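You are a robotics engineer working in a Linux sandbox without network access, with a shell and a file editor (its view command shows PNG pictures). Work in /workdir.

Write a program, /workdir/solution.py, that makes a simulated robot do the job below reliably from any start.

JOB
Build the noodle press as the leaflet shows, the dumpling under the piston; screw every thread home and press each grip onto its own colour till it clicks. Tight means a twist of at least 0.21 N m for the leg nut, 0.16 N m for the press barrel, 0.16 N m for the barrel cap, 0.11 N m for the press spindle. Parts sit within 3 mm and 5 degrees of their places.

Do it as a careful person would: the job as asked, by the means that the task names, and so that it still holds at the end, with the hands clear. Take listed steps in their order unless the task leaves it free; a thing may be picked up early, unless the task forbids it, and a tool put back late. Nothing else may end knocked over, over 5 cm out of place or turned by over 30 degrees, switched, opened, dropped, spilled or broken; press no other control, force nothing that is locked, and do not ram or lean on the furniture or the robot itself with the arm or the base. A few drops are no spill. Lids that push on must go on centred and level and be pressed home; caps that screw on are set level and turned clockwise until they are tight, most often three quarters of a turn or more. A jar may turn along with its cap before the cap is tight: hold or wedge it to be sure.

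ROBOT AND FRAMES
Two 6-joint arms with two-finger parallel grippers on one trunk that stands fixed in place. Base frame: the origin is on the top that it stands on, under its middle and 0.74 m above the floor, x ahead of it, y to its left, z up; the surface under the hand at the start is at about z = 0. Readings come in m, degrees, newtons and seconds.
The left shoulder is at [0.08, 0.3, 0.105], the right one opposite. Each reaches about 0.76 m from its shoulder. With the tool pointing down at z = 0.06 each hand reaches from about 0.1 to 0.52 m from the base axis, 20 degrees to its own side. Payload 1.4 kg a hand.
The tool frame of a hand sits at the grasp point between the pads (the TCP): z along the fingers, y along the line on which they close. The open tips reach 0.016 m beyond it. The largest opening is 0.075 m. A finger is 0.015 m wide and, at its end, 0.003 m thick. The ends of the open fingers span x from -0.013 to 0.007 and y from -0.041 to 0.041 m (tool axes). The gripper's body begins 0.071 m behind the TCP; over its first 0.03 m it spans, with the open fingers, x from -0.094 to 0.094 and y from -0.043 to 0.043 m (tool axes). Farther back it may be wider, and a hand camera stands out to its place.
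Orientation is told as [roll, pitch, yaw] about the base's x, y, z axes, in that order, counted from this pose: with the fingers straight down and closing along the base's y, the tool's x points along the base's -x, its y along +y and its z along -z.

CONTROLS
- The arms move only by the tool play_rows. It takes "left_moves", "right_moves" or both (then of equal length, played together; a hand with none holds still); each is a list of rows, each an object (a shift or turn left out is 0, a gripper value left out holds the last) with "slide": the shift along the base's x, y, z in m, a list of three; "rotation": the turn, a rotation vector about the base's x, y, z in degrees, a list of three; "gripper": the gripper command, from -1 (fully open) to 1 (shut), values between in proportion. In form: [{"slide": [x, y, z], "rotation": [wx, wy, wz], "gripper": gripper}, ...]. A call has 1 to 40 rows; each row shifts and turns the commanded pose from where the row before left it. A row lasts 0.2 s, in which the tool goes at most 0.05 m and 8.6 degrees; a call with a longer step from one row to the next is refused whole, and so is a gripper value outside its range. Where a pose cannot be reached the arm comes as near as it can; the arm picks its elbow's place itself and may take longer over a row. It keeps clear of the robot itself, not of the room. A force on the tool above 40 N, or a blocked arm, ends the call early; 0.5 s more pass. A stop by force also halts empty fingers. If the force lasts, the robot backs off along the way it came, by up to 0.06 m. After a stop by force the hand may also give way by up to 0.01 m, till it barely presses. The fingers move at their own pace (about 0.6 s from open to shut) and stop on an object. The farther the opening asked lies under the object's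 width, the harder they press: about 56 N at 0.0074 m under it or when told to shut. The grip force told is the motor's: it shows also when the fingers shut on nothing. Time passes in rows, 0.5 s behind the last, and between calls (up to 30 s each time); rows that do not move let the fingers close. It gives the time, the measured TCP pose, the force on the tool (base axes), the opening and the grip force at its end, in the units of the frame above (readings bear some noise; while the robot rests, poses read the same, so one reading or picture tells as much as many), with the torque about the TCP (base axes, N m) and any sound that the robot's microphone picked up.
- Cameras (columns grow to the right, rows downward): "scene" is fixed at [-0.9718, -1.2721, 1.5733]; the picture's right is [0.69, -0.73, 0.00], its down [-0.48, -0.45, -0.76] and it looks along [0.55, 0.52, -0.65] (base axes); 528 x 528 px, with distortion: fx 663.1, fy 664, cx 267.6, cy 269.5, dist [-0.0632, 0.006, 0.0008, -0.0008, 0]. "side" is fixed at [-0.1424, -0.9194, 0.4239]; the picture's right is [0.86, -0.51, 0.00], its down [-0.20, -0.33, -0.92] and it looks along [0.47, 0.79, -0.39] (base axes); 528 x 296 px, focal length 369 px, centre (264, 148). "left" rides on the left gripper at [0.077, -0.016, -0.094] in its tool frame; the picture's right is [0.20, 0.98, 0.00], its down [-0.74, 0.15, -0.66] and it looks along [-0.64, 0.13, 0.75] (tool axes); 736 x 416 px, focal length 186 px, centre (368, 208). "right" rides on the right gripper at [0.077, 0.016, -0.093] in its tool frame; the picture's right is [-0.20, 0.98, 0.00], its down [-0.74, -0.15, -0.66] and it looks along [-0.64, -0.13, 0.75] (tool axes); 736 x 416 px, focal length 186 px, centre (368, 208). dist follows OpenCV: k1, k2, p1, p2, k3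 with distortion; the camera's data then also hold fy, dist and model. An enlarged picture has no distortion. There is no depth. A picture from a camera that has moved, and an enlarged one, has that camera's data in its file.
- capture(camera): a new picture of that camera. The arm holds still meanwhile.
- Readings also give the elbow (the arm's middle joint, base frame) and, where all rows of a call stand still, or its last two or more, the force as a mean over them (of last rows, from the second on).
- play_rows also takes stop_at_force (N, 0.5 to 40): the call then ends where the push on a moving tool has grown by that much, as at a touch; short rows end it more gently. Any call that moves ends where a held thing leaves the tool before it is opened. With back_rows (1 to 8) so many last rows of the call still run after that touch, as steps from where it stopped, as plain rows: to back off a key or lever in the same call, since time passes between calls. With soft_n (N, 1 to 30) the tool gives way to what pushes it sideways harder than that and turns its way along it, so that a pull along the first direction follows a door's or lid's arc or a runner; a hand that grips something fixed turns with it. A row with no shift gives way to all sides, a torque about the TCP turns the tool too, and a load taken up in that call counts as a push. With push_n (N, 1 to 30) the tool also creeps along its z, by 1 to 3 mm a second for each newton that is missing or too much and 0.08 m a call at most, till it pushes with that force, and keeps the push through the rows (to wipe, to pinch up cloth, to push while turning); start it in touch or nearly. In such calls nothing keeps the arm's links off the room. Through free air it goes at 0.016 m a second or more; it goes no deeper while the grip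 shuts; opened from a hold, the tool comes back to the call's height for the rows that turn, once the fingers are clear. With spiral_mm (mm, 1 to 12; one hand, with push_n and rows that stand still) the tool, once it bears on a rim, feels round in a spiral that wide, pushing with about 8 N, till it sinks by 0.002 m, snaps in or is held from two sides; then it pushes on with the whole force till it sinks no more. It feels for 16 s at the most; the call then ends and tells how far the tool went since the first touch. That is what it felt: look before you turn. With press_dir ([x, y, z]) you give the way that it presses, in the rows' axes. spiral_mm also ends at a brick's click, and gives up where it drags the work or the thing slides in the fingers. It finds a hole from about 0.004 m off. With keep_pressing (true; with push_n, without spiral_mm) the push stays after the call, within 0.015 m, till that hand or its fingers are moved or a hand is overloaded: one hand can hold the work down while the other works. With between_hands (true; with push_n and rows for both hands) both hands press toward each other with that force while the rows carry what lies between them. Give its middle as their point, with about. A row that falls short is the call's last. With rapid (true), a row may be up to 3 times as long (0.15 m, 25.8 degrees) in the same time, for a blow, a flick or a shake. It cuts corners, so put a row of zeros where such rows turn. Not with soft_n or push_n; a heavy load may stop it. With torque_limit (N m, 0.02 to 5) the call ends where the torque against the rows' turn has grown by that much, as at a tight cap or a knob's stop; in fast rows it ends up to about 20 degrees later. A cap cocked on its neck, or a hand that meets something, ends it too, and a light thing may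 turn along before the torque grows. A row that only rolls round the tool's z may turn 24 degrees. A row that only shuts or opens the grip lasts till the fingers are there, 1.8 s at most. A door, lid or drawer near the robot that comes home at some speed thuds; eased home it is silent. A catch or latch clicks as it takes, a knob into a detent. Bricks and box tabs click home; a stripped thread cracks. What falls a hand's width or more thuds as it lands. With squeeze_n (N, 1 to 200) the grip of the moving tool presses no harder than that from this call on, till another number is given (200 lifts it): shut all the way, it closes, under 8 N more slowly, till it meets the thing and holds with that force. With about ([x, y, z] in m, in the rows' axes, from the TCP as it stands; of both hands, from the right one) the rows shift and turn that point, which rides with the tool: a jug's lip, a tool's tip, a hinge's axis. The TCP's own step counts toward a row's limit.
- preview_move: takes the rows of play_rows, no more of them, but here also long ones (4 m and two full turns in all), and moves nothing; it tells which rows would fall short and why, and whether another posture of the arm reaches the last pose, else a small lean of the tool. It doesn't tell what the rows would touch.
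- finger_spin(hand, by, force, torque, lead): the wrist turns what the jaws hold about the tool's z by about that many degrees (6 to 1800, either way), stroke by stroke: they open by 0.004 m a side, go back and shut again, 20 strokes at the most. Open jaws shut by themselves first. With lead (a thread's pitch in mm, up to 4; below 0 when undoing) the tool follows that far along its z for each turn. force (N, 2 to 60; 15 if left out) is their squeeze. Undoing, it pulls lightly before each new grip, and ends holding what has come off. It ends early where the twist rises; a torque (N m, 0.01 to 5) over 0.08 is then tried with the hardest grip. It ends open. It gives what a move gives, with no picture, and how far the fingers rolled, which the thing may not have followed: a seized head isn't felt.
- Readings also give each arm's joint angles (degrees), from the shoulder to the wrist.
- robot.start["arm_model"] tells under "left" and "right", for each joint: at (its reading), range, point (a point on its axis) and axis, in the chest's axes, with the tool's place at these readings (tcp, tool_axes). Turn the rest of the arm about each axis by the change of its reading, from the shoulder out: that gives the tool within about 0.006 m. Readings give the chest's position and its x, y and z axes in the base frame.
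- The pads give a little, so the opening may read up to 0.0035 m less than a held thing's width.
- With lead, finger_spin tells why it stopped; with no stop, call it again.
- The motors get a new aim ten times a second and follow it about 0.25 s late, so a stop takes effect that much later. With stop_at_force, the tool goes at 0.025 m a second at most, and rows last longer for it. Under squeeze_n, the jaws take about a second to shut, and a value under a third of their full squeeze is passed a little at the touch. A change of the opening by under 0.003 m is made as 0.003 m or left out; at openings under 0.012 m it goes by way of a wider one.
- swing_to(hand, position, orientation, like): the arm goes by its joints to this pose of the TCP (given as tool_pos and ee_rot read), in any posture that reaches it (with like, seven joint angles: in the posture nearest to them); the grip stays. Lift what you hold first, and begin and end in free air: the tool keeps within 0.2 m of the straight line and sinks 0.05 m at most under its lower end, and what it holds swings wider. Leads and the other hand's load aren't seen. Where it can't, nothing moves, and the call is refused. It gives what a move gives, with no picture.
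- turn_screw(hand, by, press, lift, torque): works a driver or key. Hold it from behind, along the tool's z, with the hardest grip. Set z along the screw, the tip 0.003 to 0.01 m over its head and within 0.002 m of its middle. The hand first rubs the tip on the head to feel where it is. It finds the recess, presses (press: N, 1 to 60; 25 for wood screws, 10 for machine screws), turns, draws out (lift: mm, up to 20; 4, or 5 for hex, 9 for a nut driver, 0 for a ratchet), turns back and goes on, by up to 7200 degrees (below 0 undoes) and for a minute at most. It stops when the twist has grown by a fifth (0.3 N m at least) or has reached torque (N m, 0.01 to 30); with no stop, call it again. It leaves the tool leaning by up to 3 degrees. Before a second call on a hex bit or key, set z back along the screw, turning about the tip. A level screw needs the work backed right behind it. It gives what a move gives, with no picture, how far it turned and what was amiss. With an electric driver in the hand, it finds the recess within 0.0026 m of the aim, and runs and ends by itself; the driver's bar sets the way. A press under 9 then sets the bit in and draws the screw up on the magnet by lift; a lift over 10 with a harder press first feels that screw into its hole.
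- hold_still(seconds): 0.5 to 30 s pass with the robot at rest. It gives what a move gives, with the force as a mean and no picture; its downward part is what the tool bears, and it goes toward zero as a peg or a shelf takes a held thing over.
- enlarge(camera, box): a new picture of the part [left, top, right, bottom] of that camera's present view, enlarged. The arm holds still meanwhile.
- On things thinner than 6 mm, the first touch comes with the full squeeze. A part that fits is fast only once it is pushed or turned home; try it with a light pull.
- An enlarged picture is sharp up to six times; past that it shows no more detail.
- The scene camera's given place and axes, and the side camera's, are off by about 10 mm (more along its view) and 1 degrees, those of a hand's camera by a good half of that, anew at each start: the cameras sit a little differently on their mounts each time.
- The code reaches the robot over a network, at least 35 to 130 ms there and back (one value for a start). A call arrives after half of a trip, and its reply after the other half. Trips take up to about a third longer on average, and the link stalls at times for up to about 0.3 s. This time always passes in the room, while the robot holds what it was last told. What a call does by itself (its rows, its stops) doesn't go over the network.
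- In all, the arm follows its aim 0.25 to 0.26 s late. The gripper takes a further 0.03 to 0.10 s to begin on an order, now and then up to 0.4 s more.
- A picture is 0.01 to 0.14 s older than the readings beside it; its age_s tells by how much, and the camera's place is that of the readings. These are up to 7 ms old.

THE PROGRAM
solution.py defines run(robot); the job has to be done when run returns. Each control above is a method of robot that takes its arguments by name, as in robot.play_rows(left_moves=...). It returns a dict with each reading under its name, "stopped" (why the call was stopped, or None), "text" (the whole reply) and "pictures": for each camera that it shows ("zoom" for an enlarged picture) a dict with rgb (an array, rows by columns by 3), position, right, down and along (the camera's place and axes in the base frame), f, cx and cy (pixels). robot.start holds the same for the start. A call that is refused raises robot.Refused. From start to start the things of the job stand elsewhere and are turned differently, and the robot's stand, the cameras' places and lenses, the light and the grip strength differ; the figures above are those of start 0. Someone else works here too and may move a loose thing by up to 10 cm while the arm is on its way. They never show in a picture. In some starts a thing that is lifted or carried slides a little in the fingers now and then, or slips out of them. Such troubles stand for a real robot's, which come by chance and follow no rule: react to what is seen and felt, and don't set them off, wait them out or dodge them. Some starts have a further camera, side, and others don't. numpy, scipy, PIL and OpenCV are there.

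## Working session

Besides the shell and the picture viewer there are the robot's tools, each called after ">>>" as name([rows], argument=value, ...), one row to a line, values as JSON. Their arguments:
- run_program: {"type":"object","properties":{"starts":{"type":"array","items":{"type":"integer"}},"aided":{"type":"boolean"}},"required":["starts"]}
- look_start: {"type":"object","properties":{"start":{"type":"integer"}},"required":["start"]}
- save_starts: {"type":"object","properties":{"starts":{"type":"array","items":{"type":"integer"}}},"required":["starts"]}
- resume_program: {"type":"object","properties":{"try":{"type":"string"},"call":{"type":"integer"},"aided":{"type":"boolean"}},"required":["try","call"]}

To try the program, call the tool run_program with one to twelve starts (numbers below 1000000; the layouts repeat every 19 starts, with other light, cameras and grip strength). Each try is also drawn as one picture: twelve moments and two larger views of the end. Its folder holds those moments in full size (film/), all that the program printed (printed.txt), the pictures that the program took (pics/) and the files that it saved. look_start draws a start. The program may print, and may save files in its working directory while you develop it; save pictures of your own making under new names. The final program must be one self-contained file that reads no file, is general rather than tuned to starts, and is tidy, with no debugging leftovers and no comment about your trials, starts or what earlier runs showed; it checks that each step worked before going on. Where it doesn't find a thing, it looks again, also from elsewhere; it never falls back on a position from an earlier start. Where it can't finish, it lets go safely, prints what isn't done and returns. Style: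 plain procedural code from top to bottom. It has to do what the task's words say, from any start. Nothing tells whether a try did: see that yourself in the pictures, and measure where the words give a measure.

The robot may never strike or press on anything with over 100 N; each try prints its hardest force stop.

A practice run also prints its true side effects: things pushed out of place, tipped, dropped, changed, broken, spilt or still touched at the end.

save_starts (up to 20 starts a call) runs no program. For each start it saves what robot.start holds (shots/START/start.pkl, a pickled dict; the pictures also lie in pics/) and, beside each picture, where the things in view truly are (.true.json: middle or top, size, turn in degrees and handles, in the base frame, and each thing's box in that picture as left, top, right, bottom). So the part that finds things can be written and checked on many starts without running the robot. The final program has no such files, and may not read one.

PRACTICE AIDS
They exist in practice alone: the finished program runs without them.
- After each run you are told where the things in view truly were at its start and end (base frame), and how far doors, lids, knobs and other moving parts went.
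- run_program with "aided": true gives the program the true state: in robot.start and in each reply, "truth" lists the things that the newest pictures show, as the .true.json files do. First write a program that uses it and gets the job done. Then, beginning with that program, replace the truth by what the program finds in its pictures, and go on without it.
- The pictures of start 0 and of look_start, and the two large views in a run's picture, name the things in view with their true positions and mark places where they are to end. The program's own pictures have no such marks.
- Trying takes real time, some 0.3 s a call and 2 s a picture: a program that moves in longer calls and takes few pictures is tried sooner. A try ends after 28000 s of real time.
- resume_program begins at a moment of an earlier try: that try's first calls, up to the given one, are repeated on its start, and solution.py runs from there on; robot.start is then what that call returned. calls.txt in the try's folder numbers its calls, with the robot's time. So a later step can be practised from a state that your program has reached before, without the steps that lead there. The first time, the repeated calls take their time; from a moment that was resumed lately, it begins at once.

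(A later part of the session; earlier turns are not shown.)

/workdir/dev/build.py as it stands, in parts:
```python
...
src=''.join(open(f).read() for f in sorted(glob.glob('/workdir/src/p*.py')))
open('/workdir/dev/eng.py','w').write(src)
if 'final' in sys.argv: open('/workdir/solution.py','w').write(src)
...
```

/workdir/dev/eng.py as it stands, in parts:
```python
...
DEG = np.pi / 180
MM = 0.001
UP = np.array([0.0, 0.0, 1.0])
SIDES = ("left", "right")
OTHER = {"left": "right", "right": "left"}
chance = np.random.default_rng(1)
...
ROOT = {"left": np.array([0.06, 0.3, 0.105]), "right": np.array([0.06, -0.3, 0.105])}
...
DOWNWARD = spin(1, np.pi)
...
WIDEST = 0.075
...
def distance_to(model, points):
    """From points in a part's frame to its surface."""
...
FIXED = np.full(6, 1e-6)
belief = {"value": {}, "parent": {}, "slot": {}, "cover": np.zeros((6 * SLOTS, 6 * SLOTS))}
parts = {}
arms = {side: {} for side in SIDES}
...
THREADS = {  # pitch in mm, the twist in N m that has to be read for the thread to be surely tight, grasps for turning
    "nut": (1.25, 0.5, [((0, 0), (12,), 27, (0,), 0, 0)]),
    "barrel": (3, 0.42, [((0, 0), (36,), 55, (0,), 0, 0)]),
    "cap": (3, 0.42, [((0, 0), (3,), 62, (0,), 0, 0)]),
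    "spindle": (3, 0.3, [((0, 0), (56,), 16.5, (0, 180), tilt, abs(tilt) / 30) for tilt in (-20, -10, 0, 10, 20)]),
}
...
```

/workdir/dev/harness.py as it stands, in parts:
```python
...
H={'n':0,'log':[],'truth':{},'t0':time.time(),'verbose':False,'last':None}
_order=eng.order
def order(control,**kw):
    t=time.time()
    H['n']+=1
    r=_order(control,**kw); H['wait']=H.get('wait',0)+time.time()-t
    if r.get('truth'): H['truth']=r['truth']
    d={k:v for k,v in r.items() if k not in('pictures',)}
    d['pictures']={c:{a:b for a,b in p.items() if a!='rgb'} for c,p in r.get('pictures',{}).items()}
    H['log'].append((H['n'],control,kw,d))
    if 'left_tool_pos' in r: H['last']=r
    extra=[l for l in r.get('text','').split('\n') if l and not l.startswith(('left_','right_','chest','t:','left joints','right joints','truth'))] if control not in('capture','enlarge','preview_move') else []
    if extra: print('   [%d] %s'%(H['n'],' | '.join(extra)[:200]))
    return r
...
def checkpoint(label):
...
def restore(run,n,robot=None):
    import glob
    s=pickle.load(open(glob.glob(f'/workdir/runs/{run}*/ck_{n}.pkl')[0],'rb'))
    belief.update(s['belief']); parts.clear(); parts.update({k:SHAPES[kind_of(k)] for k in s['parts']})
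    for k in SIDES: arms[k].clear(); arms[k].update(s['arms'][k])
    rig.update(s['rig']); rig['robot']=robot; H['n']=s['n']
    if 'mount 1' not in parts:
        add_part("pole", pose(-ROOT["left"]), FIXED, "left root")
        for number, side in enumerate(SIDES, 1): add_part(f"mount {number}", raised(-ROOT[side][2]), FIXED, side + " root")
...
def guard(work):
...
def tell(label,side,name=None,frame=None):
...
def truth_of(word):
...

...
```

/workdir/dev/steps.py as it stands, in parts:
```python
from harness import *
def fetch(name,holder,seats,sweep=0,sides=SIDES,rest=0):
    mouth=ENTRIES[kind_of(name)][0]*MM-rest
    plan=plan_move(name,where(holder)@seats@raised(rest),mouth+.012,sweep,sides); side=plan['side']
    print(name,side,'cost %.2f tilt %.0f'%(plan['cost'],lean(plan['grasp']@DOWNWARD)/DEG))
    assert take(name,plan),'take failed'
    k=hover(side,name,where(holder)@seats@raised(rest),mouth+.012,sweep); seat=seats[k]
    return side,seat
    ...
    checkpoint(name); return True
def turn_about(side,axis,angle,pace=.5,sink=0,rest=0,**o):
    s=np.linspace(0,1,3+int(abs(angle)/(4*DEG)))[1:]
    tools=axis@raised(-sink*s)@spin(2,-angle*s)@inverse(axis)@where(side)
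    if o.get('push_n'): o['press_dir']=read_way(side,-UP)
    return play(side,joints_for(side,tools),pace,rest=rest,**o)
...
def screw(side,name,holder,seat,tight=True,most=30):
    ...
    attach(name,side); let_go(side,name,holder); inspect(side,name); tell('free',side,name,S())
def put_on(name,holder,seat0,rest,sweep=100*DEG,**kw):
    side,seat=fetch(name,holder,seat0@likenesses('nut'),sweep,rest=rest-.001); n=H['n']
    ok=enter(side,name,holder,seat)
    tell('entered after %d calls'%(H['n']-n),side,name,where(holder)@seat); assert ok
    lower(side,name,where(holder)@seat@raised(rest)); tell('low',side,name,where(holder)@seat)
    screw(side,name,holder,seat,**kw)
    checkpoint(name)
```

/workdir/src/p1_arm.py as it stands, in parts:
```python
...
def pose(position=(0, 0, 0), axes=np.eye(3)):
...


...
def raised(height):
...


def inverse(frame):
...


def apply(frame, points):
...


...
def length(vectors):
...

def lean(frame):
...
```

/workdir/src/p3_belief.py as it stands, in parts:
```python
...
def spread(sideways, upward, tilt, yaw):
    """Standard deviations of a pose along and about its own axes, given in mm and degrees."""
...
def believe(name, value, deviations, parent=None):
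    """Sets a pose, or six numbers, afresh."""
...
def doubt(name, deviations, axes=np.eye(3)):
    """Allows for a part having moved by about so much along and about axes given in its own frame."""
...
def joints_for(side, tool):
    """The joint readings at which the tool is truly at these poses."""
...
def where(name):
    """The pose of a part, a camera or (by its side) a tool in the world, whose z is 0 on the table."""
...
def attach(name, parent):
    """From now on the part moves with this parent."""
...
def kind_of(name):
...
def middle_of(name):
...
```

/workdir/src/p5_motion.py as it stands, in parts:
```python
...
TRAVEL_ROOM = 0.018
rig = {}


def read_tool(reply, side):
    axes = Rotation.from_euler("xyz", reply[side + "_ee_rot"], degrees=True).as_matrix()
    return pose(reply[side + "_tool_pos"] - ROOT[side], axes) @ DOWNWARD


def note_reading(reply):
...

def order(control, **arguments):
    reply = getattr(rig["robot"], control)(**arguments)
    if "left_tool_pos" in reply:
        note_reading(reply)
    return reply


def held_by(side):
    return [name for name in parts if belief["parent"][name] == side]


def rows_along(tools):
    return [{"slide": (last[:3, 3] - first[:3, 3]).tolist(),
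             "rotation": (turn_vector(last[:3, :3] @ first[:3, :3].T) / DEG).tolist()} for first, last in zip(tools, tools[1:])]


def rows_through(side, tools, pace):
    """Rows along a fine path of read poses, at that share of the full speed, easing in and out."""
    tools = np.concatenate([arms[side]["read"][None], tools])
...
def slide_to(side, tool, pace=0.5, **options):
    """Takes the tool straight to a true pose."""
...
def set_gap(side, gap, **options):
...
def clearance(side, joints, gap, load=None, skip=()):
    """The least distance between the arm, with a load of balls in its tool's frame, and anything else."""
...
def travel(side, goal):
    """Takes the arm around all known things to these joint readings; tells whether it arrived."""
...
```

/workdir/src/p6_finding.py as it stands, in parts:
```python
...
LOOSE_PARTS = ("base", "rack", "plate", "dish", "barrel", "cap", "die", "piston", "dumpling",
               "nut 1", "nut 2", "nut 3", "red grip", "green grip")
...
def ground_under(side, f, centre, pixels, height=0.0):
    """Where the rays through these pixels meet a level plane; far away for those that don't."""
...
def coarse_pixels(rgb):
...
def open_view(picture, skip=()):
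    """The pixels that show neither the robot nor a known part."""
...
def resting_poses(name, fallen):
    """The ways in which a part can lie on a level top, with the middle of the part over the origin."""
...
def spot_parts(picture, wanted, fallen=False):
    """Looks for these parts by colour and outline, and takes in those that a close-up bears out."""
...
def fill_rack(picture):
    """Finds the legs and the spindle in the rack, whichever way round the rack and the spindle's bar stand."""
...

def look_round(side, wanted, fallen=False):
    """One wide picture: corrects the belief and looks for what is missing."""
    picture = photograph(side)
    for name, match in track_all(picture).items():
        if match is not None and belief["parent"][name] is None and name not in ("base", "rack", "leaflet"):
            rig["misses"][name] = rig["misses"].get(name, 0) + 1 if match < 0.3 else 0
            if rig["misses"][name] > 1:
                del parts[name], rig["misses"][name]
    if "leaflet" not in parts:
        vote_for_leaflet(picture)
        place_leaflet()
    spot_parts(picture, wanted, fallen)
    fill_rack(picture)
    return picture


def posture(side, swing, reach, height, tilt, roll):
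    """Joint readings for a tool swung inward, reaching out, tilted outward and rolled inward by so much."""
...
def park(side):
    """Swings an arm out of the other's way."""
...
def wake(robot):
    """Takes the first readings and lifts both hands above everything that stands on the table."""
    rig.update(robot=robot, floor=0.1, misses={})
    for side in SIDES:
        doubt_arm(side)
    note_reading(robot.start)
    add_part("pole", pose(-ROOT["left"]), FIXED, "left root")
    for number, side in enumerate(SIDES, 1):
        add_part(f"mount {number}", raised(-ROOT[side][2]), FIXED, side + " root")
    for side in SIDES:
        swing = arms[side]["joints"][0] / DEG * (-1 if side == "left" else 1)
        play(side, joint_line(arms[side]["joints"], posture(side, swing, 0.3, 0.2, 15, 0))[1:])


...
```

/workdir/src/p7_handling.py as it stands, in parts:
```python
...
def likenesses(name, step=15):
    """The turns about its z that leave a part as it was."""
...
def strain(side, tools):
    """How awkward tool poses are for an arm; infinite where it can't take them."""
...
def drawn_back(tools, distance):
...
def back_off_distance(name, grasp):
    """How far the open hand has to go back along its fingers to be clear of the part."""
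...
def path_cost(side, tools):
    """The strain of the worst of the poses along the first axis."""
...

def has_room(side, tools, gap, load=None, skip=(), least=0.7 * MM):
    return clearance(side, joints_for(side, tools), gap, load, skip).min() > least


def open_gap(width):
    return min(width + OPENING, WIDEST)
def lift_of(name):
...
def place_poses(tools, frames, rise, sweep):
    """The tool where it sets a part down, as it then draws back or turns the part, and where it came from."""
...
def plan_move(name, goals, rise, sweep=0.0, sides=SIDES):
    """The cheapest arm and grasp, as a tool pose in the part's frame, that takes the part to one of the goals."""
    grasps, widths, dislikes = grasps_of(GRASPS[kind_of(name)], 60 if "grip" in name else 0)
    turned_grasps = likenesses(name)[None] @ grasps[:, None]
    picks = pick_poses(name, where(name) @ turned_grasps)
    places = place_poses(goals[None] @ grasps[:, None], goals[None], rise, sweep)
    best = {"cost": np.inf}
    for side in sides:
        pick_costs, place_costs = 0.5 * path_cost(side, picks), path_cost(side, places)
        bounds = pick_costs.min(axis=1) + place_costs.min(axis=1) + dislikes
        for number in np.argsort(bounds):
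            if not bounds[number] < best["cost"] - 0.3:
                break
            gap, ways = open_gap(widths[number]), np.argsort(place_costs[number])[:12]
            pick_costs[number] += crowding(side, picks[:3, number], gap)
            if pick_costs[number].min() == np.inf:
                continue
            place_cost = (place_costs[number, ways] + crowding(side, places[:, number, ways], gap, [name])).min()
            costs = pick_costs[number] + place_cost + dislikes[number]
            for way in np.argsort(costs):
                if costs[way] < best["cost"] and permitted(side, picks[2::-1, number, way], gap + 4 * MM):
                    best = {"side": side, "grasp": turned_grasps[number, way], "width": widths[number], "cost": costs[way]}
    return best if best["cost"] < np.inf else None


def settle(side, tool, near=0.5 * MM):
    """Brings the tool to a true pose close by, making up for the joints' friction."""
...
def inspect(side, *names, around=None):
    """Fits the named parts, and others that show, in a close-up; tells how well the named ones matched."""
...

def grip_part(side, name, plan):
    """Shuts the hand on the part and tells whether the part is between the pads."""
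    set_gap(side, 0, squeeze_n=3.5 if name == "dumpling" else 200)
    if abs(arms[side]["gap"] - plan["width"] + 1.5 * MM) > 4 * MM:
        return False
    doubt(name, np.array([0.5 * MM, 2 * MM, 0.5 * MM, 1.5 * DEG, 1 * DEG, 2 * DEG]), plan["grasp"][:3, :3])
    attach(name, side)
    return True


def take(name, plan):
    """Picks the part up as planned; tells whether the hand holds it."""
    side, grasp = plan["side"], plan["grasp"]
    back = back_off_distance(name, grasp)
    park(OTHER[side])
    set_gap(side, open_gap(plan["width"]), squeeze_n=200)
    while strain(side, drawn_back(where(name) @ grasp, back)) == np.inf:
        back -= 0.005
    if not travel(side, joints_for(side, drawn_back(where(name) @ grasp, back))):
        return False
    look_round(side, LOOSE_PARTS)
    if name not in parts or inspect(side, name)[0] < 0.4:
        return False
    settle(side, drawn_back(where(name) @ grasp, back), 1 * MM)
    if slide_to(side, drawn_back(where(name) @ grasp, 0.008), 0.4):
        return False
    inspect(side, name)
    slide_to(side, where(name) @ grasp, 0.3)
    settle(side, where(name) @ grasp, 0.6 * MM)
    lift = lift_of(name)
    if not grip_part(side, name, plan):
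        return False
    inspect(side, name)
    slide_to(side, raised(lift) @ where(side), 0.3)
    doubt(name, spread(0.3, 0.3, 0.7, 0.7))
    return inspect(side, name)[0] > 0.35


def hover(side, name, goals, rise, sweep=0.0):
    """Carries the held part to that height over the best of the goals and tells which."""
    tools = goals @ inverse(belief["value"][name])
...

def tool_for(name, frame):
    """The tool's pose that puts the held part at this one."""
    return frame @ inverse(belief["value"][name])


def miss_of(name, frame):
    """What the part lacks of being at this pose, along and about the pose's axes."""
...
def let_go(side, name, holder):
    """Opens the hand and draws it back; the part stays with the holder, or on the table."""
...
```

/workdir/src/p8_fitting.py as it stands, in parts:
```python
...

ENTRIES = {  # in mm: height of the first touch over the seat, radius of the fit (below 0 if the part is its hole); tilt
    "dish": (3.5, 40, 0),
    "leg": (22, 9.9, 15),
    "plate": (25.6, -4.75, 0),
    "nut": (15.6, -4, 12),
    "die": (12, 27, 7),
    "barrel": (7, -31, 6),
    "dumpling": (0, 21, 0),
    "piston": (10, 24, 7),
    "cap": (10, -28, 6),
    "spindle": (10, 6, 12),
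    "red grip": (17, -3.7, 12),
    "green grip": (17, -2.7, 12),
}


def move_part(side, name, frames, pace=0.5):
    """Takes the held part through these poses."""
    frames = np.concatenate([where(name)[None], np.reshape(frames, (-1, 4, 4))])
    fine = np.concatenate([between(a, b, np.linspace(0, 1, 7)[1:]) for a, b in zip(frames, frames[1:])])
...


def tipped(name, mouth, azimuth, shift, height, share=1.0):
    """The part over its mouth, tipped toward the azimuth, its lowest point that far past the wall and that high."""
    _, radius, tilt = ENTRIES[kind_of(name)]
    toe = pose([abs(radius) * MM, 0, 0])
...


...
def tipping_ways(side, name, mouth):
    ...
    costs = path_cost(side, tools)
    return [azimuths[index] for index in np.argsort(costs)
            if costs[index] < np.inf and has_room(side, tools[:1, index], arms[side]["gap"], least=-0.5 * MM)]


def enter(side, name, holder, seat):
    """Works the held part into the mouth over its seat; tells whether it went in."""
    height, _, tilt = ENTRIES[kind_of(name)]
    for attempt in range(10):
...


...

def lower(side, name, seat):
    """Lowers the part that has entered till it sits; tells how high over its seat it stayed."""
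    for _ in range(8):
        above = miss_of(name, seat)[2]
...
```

```bash
cd /workdir && git init -q 2>/dev/null; printf 'runs/\nshots/\npics/\nstart0/\n__pycache__/\n*.pkl\n' > .gitignore; git add -A >/dev/null 2>&1; git -c user.name=a -c user.email=a@b commit -qm "engine up to screwing" && echo ok
python - <<'E'
p='/workdir/src/p5_motion.py'; s=open(p).read()
s=s.replace('''rig = {}

''','''rig = {}


class Trouble(Exception):
    """A step did not go as planned."""

''',1)
s=s.replace('''def order(control, **arguments):
    reply = getattr(rig["robot"], control)(**arguments)
    if "left_tool_pos" in reply:
        note_reading(reply)
    return reply
''','''def order(control, **arguments):
    """Calls one of the robot's controls, and notices when a part has left a hand."""
    reply = getattr(rig["robot"], control)(**arguments)
    if "left_tool_pos" in reply:
        note_reading(reply)
        for side in SIDES:
            for name in held_by(side):
                if arms[side]["gap"] < 0.35 * arms[side]["held width"]:
                    lose(name)
                    raise Trouble("it slipped out of the hand")
    return reply


def lose(name):
    """Forgets a part, but for where it was last."""
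    rig["last seen"][name] = where(name)
    del parts[name]
''')
open(p,'w').write(s)

p='/workdir/src/p6_finding.py'; s=open(p).read()
s=s.replace('''                del parts[name], rig["misses"][name]
''','''                rig["misses"][name] = 0
                lose(name)
''')
s=s.replace('''rig.update(robot=robot, floor=0.1, misses={})''','''rig.update({"robot": robot, "floor": 0.1, "misses": {}, "last seen": {}, "mat": np.zeros((0, 3))})''')
s=s.replace('''    spot_parts(picture, wanted, fallen)
    fill_rack(picture)
''','''    spot_parts(picture, wanted, fallen)
    fill_rack(picture)
    note_mat(picture)
''')
s=s.replace('''def look_round(''','''def note_mat(picture):
    """Keeps the green places on the table in mind, so as to set nothing down on the mat."""
    pixels = coarse_pixels(picture["rgb"])[picture["masks"]["green"][2::4, 2::4] & open_view(picture)[2::4, 2::4]]
    ground = ground_under(picture["side"], picture["f"], picture["centre"], pixels)
    near = length(ground - where(picture["side"] + " camera")[:3, 3]) < 0.55
    rig["mat"] = np.unique(np.vstack([rig["mat"], ground[near].round(2)]), axis=0)


def look_round(''')
open(p,'w').write(s)

p='/workdir/src/p7_handling.py'; s=open(p).read()
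old=s[s.index('def grip_part'):s.index('def tool_for')]
new='''def grip_part(side, name, plan):
    set_gap(side, 0, squeeze_n=3.5 if name == "dumpling" else 200)
    if abs(arms[side]["gap"] - plan["width"] + 1.5 * MM) > 4 * MM:
        doubt(name, spread(3, 1, 1, 3))
        raise Trouble("the fingers did not close on it")
    doubt(name, np.array([0.5 * MM, 2 * MM, 0.5 * MM, 1.5 * DEG, 1 * DEG, 2 * DEG]), plan["grasp"][:3, :3])
    attach(name, side)
    arms[side]["held width"] = arms[side]["gap"]


def approach(name, plan):
    """Brings the open hand before the part and makes sure that the part is still there."""
    side, grasp = plan["side"], plan["grasp"]
    back = back_off_distance(name, grasp)
    park(OTHER[side])
    set_gap(side, open_gap(plan["width"]), squeeze_n=200)
    while back > 0.02 and strain(side, drawn_back(where(name) @ grasp, back)) == np.inf:
        back -= 0.005
    if not travel(side, joints_for(side, drawn_back(where(name) @ grasp, back))):
        raise Trouble("the way to it is blocked")
    look_round(side, LOOSE_PARTS)
    if name in parts and inspect(side, name)[0] < 0.4:
        lose(name)
    if name not in parts or length(miss_of(side, drawn_back(where(name) @ grasp, back))[:3]) > 0.02:
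        raise Trouble("it is no longer where it was")
    settle(side, drawn_back(where(name) @ grasp, back), 1.5 * MM)


def take(name, plan):
    """Picks the part up as planned."""
    side, grasp, lift = plan["side"], plan["grasp"], lift_of(name)
    approach(name, plan)
    if slide_to(side, drawn_back(where(name) @ grasp, 0.008), 0.4):
        raise Trouble("the hand met something")
    inspect(side, name)
    slide_to(side, where(name) @ grasp, 0.3)
    settle(side, where(name) @ grasp, 0.8 * MM)
    grip_part(side, name, plan)
    inspect(side, name)
    slide_to(side, raised(lift) @ where(side), 0.3)
    doubt(name, spread(0.3, 0.3, 0.7, 0.7))
    inspect(side, name)


def hover(side, name, goals, rise, sweep=0.0):
    """Carries the held part to that height over the best of the goals and tells which."""
    places = place_poses(tool_for(name, goals), goals, rise, sweep)
    costs = path_cost(side, places)
    ways = np.argsort(costs)[:12]
    room = clearance(side, joints_for(side, places[:, ways]), arms[side]["gap"] + 0.006).min(axis=0)
    costs = np.where(room > -1.5 * MM, costs[ways] + np.exp(-room / (1.5 * MM)), np.inf)
    if costs.min() == np.inf or not travel(side, joints_for(side, places[-1, ways[costs.argmin()]])):
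        raise Trouble("its place can't be reached with this grasp")
    doubt(name, spread(0.2, 0.2, 0.5, 0.5))
    return ways[costs.argmin()]


'''
s=s.replace(old,new)
s=s.replace('''best = {"side": side, "grasp": turned_grasps[number, way], "width": widths[number], "cost": costs[way]}''',
'''best = {"side": side, "grasp": turned_grasps[number, way], "width": widths[number],
                            "cost": costs[way], "placing": place_cost + dislikes[number]}''')
s=s.replace('''def has_room(side, tools, gap, load=None, skip=(), least=0.7 * MM):
    return clearance(side, joints_for(side, tools), gap, load, skip).min() > least


''','')
s+='''

def lower(side, name, frame):
    """Lowers the held part till it is at that pose or sits on something."""
    for _ in range(10):
        above = (where(name) - frame)[2, 3]
        step = min(above + 1.2 * MM, 6 * MM)
        slide_to(side, raised(-step) @ where(side), 0.1, rest=0)
        if above < 4 * MM or above - (where(name) - frame)[2, 3] < 0.3 * step:
            return


def withdraw(side):
    """Takes a hand back from whatever it is near."""
    if not held_by(side):
        set_gap(side, min(max(arms[side]["gap"], arms[side].get("held width", 0)) + 0.01, WIDEST), squeeze_n=200)
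    ways = np.array([raised(0.04) @ where(side), drawn_back(where(side), 0.04), drawn_back(where(side), 0.02)])
    ways = ways[int(not held_by(side)):]
    for tool in ways[strain(side, ways) < np.inf][:1]:
        slide_to(side, tool, 0.3)


def free_places(name, sides):
    """Bare places on the table for the part, those that are handiest for these arms first."""
    cells = np.stack(np.meshgrid(np.arange(0.06, 0.44, 0.02), np.arange(-0.6, 0.6, 0.02), 0), axis=-1).reshape(-1, 3)
    room = np.min([distance_to(model, apply(inverse(where(other)), cells + 0.005 * UP)) - 0.025 * (other == "base")
                   for other, model in parts.items() if other != name and other != "base" or other == "base"], axis=0)
    room = np.minimum(room, length(cells - where("base")[:3, 3]) - 0.125) - parts[name]["radius"]
    on_mat = (length(cells[:, None] - rig["mat"]) < parts[name]["radius"] + 0.012).sum(axis=1) > 2
    reaches = np.array([length((cells - ROOT[side])[:, :2]) for side in sides])
    costs = np.square(np.maximum(reaches - 0.26, 0.2 - reaches).clip(0) / 0.12).sum(axis=0) + 2 * np.exp(-room / 0.025)
    costs += chance.uniform(0, 0.3, len(cells))
    usable = np.flatnonzero((room > 0.015) & ~on_mat)
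    return cells[usable[np.argsort(costs[usable])]]


def set_down(side, name, frames):
    """Sets the held part down on the table at the best of these poses."""
    frame = frames[hover(side, name, frames, 0.02)]
    inspect(side, name)
    slide_to(side, tool_for(name, raised(5 * MM) @ frame), 0.3, rest=0)
    lower(side, name, frame)
    let_go(side, name, None)
    believe(name, pose((where(name) - frame)[:3, 3] * [1, 1, 0]) @ frame, FIXED)
    doubt(name, spread(2.5, 0.3, 0.3, 3), frame[:3, :3].T)
    inspect(side, name)
'''
s=s.replace('''- 0.025 * (other == "base")
                   for other, model in parts.items() if other != name and other != "base" or other == "base"], axis=0)''','''
                   for other, model in parts.items() if other != name], axis=0)''').replace("0.005 * UP)) \n","0.005 * UP))\n")
open(p,'w').write(s)

p='/workdir/src/p8_fitting.py'; s=open(p).read()
old=s[s.index('ENTRIES = {'):s.index('def move_part')]
new='''ENTRIES = {
    # heights over the seat in mm at which the part meets its mouth and at which the hand has taken it far enough,
    # the radius of the fit (below 0 if the part has the hole), and the tilt in degrees with which it is worked in
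    "dish": (3.5, 0, 40, 0),
    "leg": (22, 0, 9.9, 15),
    "plate": (25.6, 0, -4.75, 0),
    "nut": (15.6, 7, -4, 12),
    "die": (12, 5, 27, 6),
    "barrel": (7, 3, -31, 6),
    "dumpling": (80, 66, 21, 0),
    "piston": (44, 22, 24, 7),
    "cap": (10, 6, -28, 6),
    "spindle": (10, 6, 6, 12),
    "red grip": (17, 10, -3.7, 12),
    "green grip": (17, 10, -2.7, 12),
}


'''
s=s.replace(old,new)
s=s.replace("_, radius, tilt = ENTRIES[kind_of(name)]","radius, tilt = ENTRIES[kind_of(name)][2:]").replace("height, _, tilt = ENTRIES","height, _, _, tilt = ENTRIES")
s=s.replace('''    return [azimuths[index] for index in np.argsort(costs)
            if costs[index] < np.inf and has_room(side, tools[:1, index], arms[side]["gap"], least=-0.5 * MM)]''','''    room = clearance(side, joints_for(side, tools[0]), arms[side]["gap"])
    return [azimuths[index] for index in np.argsort(costs) if costs[index] < np.inf and room[index] > -0.5 * MM]''')
s=s[:s.index('\n\ndef lower(')]
open(p,'w').write(s)
p='/workdir/dev/harness.py'; s=open(p).read()
s=s.replace("    if 'mount 1' not in parts:","    rig.setdefault('last seen',{}); rig.setdefault('mat',np.zeros((0,3)))\n    if 'mount 1' not in parts:")
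s=s.replace('''    r=_order(control,**kw); H['wait']''','''    try: r=_order(control,**kw)
    except Trouble: print('   [%d] TROUBLE in order'%H['n']); raise
    H['wait']''')
open(p,'w').write(s)
E
cat > src/pa_job.py <<'E'


# ---------------------------------------------------------------- the job

HANDY = 1.7


def goals_of(name, holder, seats):
    """Where the hand has to take the part, from how far above it comes, and how far it then has to turn it."""
    mouth, release = ENTRIES[kind_of(name)][:2]
    sweep = {"nut": 30, "barrel": 60, "cap": 60, "spindle": 90}.get(kind_of(name), 0) * DEG
    return where(holder) @ seats @ raised(release * MM), (mouth - release + 12) * MM, sweep


def plan_from(name, frame, goals):
    """The plan to take the part to the goals, if it lay at this pose."""
    value, parent = belief["value"][name], belief["parent"][name]
    belief["value"][name], belief["parent"][name] = frame, None
    plan = plan_move(name, *goals)
    belief["value"][name], belief["parent"][name] = value, parent
    return plan


def nearest_arm(point):
    return "left" if point[1] > 0 else "right"


def plan_shift(name, goals, limit):
    """A plan, with its poses, to set the part down where it can be taken on to the goals more handily."""
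    places = free_places(name, [nearest_arm(middle_of(name)), nearest_arm(middle_of("base"))])
    rests = resting_poses(name, False)
    for number, place in enumerate(places[:40:2]):
        frame = pose(place) @ rests[chance.integers(len(rests))][1]
        onward = plan_from(name, frame, goals)
        if onward and onward["placing"] < min(limit, HANDY + 0.1 * number):
            frames = frame @ likenesses(name)
            plan = plan_move(name, frames, 0.02)
            if plan:
                return plan, frames
    return None, None


def bring(name, holder, seats):
    """Gets the part into a hand and over one of its seats; tells the arm and that seat."""
    plan = plan_move(name, *goals_of(name, holder, seats))
    if plan is None or plan["placing"] > HANDY:
        shift, frames = plan_shift(name, goals_of(name, holder, seats), plan["placing"] - 0.7 if plan else np.inf)
        if shift:
            take(name, shift)
            set_down(shift["side"], name, frames)
            plan = plan_move(name, *goals_of(name, holder, seats))
    if plan is None:
        raise Trouble("no grasp was found")
    take(name, plan)
    return plan["side"], seats[hover(plan["side"], name, *goals_of(name, holder, seats))]
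E
python - <<'E'
p='/workdir/dev/steps.py'; s=open(p).read()
s=s[:s.index('def fetch(')]+s[s.index('def turn_about'):s.index('def put_on')]+'''_take=eng.take
def take(name,plan):
    print('[%d] take'%H['n'],name,plan['side'],'cost %.2f placing %.2f tilt %.0f'%(plan['cost'],plan['placing'],lean(plan['grasp']@DOWNWARD)/DEG)); _take(name,plan)
eng.take=take
def put(name,holder,seat0,**kw):
    side,seat=bring(name,holder,seat0@likenesses('nut' if name=='spindle' else name)); n=H['n']
    ok=enter(side,name,holder,seat)
    tell('entered after %d calls'%(H['n']-n),side,name,where(holder)@seat); assert ok
    lower(side,name,where(holder)@seat@raised(ENTRIES[kind_of(name)][1]*MM)); tell('low',side,name,where(holder)@seat)
    if kind_of(name) in THREADS: screw(side,name,holder,seat,**kw)
    else: let_go(side,name,holder); doubt(name,spread(1,5,2,1)); inspect(side,name); tell('free',side,name,where(holder)@seat); print(truth_of(kind_of(name)))
    checkpoint(name)
'''
open(p,'w').write(s)
E
python dev/build.py; cat > solution.py <<'E'
import sys; sys.path.insert(0,'/workdir/dev')
from steps import *
def work(robot):
    restore('029',397,robot); side='right'
    slide_to(side,raised(.05)@where(side)); travel(side,posture(side,50,.25,.2,15,0))
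    for k in '23': put('nut '+k,'leg '+k,raised(.0804))
    put('die','plate',raised(.005))
run=guard(work)
E
cat > /tmp/d.py <<'E'
import sys; sys.path.insert(0,'/workdir/dev')
from steps import *
restore('036',404); eng.permitted=lambda *a: True
g=goals_of('nut 2','leg 2',raised(.0804)@likenesses('nut'))
t=time.time(); print(plan_move('nut 2',*g)); p,f=plan_shift('nut 2',g,np.inf); print(p,f[0],time.time()-t, joints_for('right',where('nut 2')@p['grasp'])/DEG)
E
python /tmp/d.py
```

```text
1835 lines
{'side': 'right', 'grasp': array([[ 0.933,  0.259,  0.25 , -0.002],
       [ 0.25 , -0.966,  0.067, -0.001],
       [ 0.259,  0.   , -0.966,  0.019],
       [ 0.   ,  0.   ,  0.   ,  1.   ]]), 'width': np.float64(0.027), 'cost': np.float64(1.8511402596911302), 'placing': np.float64(1.385434300060246)}
{'side': 'right', 'grasp': array([[ 0.958,  0.259,  0.126, -0.001],
       [ 0.257, -0.966,  0.034, -0.   ],
       [ 0.131,  0.   , -0.991,  0.019],
       [ 0.   ,  0.   ,  0.   ,  1.   ]]), 'width': np.float64(0.027), 'cost': np.float64(1.1229585299326836), 'placing': np.float64(0.4424352067606616)} [[ 1.    0.    0.    0.08]
 [ 0.    1.    0.   -0.56]
 [ 0.    0.    1.    0.  ]
 [ 0.    0.    0.    1.  ]] 0.6093974113464355 [147.35  -24.466  59.58  -29.301  -5.286  42.726]bash: git: command not found
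```

```bash
cd /workdir; cat solution.py; wc -l src/*.py dev/*.py
```

```text
import sys; sys.path.insert(0,'/workdir/dev')
from steps import *
def work(robot):
    restore('029',397,robot); side='right'
    slide_to(side,raised(.05)@where(side)); travel(side,posture(side,50,.25,.2,15,0))
    for k in '23': put('nut '+k,'leg '+k,raised(.0804))
    put('die','plate',raised(.005))
run=guard(work)
   154 src/p1_arm.py
   220 src/p2_shapes.py
   164 src/p3_belief.py
   222 src/p4_sight.py
   204 src/p5_motion.py
   390 src/p6_finding.py
   252 src/p7_handling.py
    79 src/p8_fitting.py
    95 src/p9_screwing.py
    55 src/pa_job.py
    57 dev/ba.py
    46 dev/ba2.py
     5 dev/build.py
    18 dev/cal0.py
    29 dev/carve.py
    19 dev/data.py
    36 dev/dbg.py
  1835 dev/eng.py
    26 dev/guardfit.py
    81 dev/harness.py
    45 dev/kerr.py
     5 dev/kerr2.py
    33 dev/kerr3.py
    80 dev/kin.py
    24 dev/kin0.py
    18 dev/lag.py
     6 dev/layouts.py
     4 dev/look1.py
    16 dev/look2.py
    22 dev/look3.py
    46 dev/models0.py
    53 dev/mv0.py
    32 dev/replay.py
    19 dev/sh.py
    85 dev/steps.py
    15 dev/t1.py
     5 dev/t2.py
    30 dev/t3.py
    19 dev/t4.py
     7 dev/t5.py
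    16 dev/t6.py
    35 dev/t7.py
     9 dev/t8.py
    24 dev/t9.py
    73 dev/vis0.py
  4708 total
```

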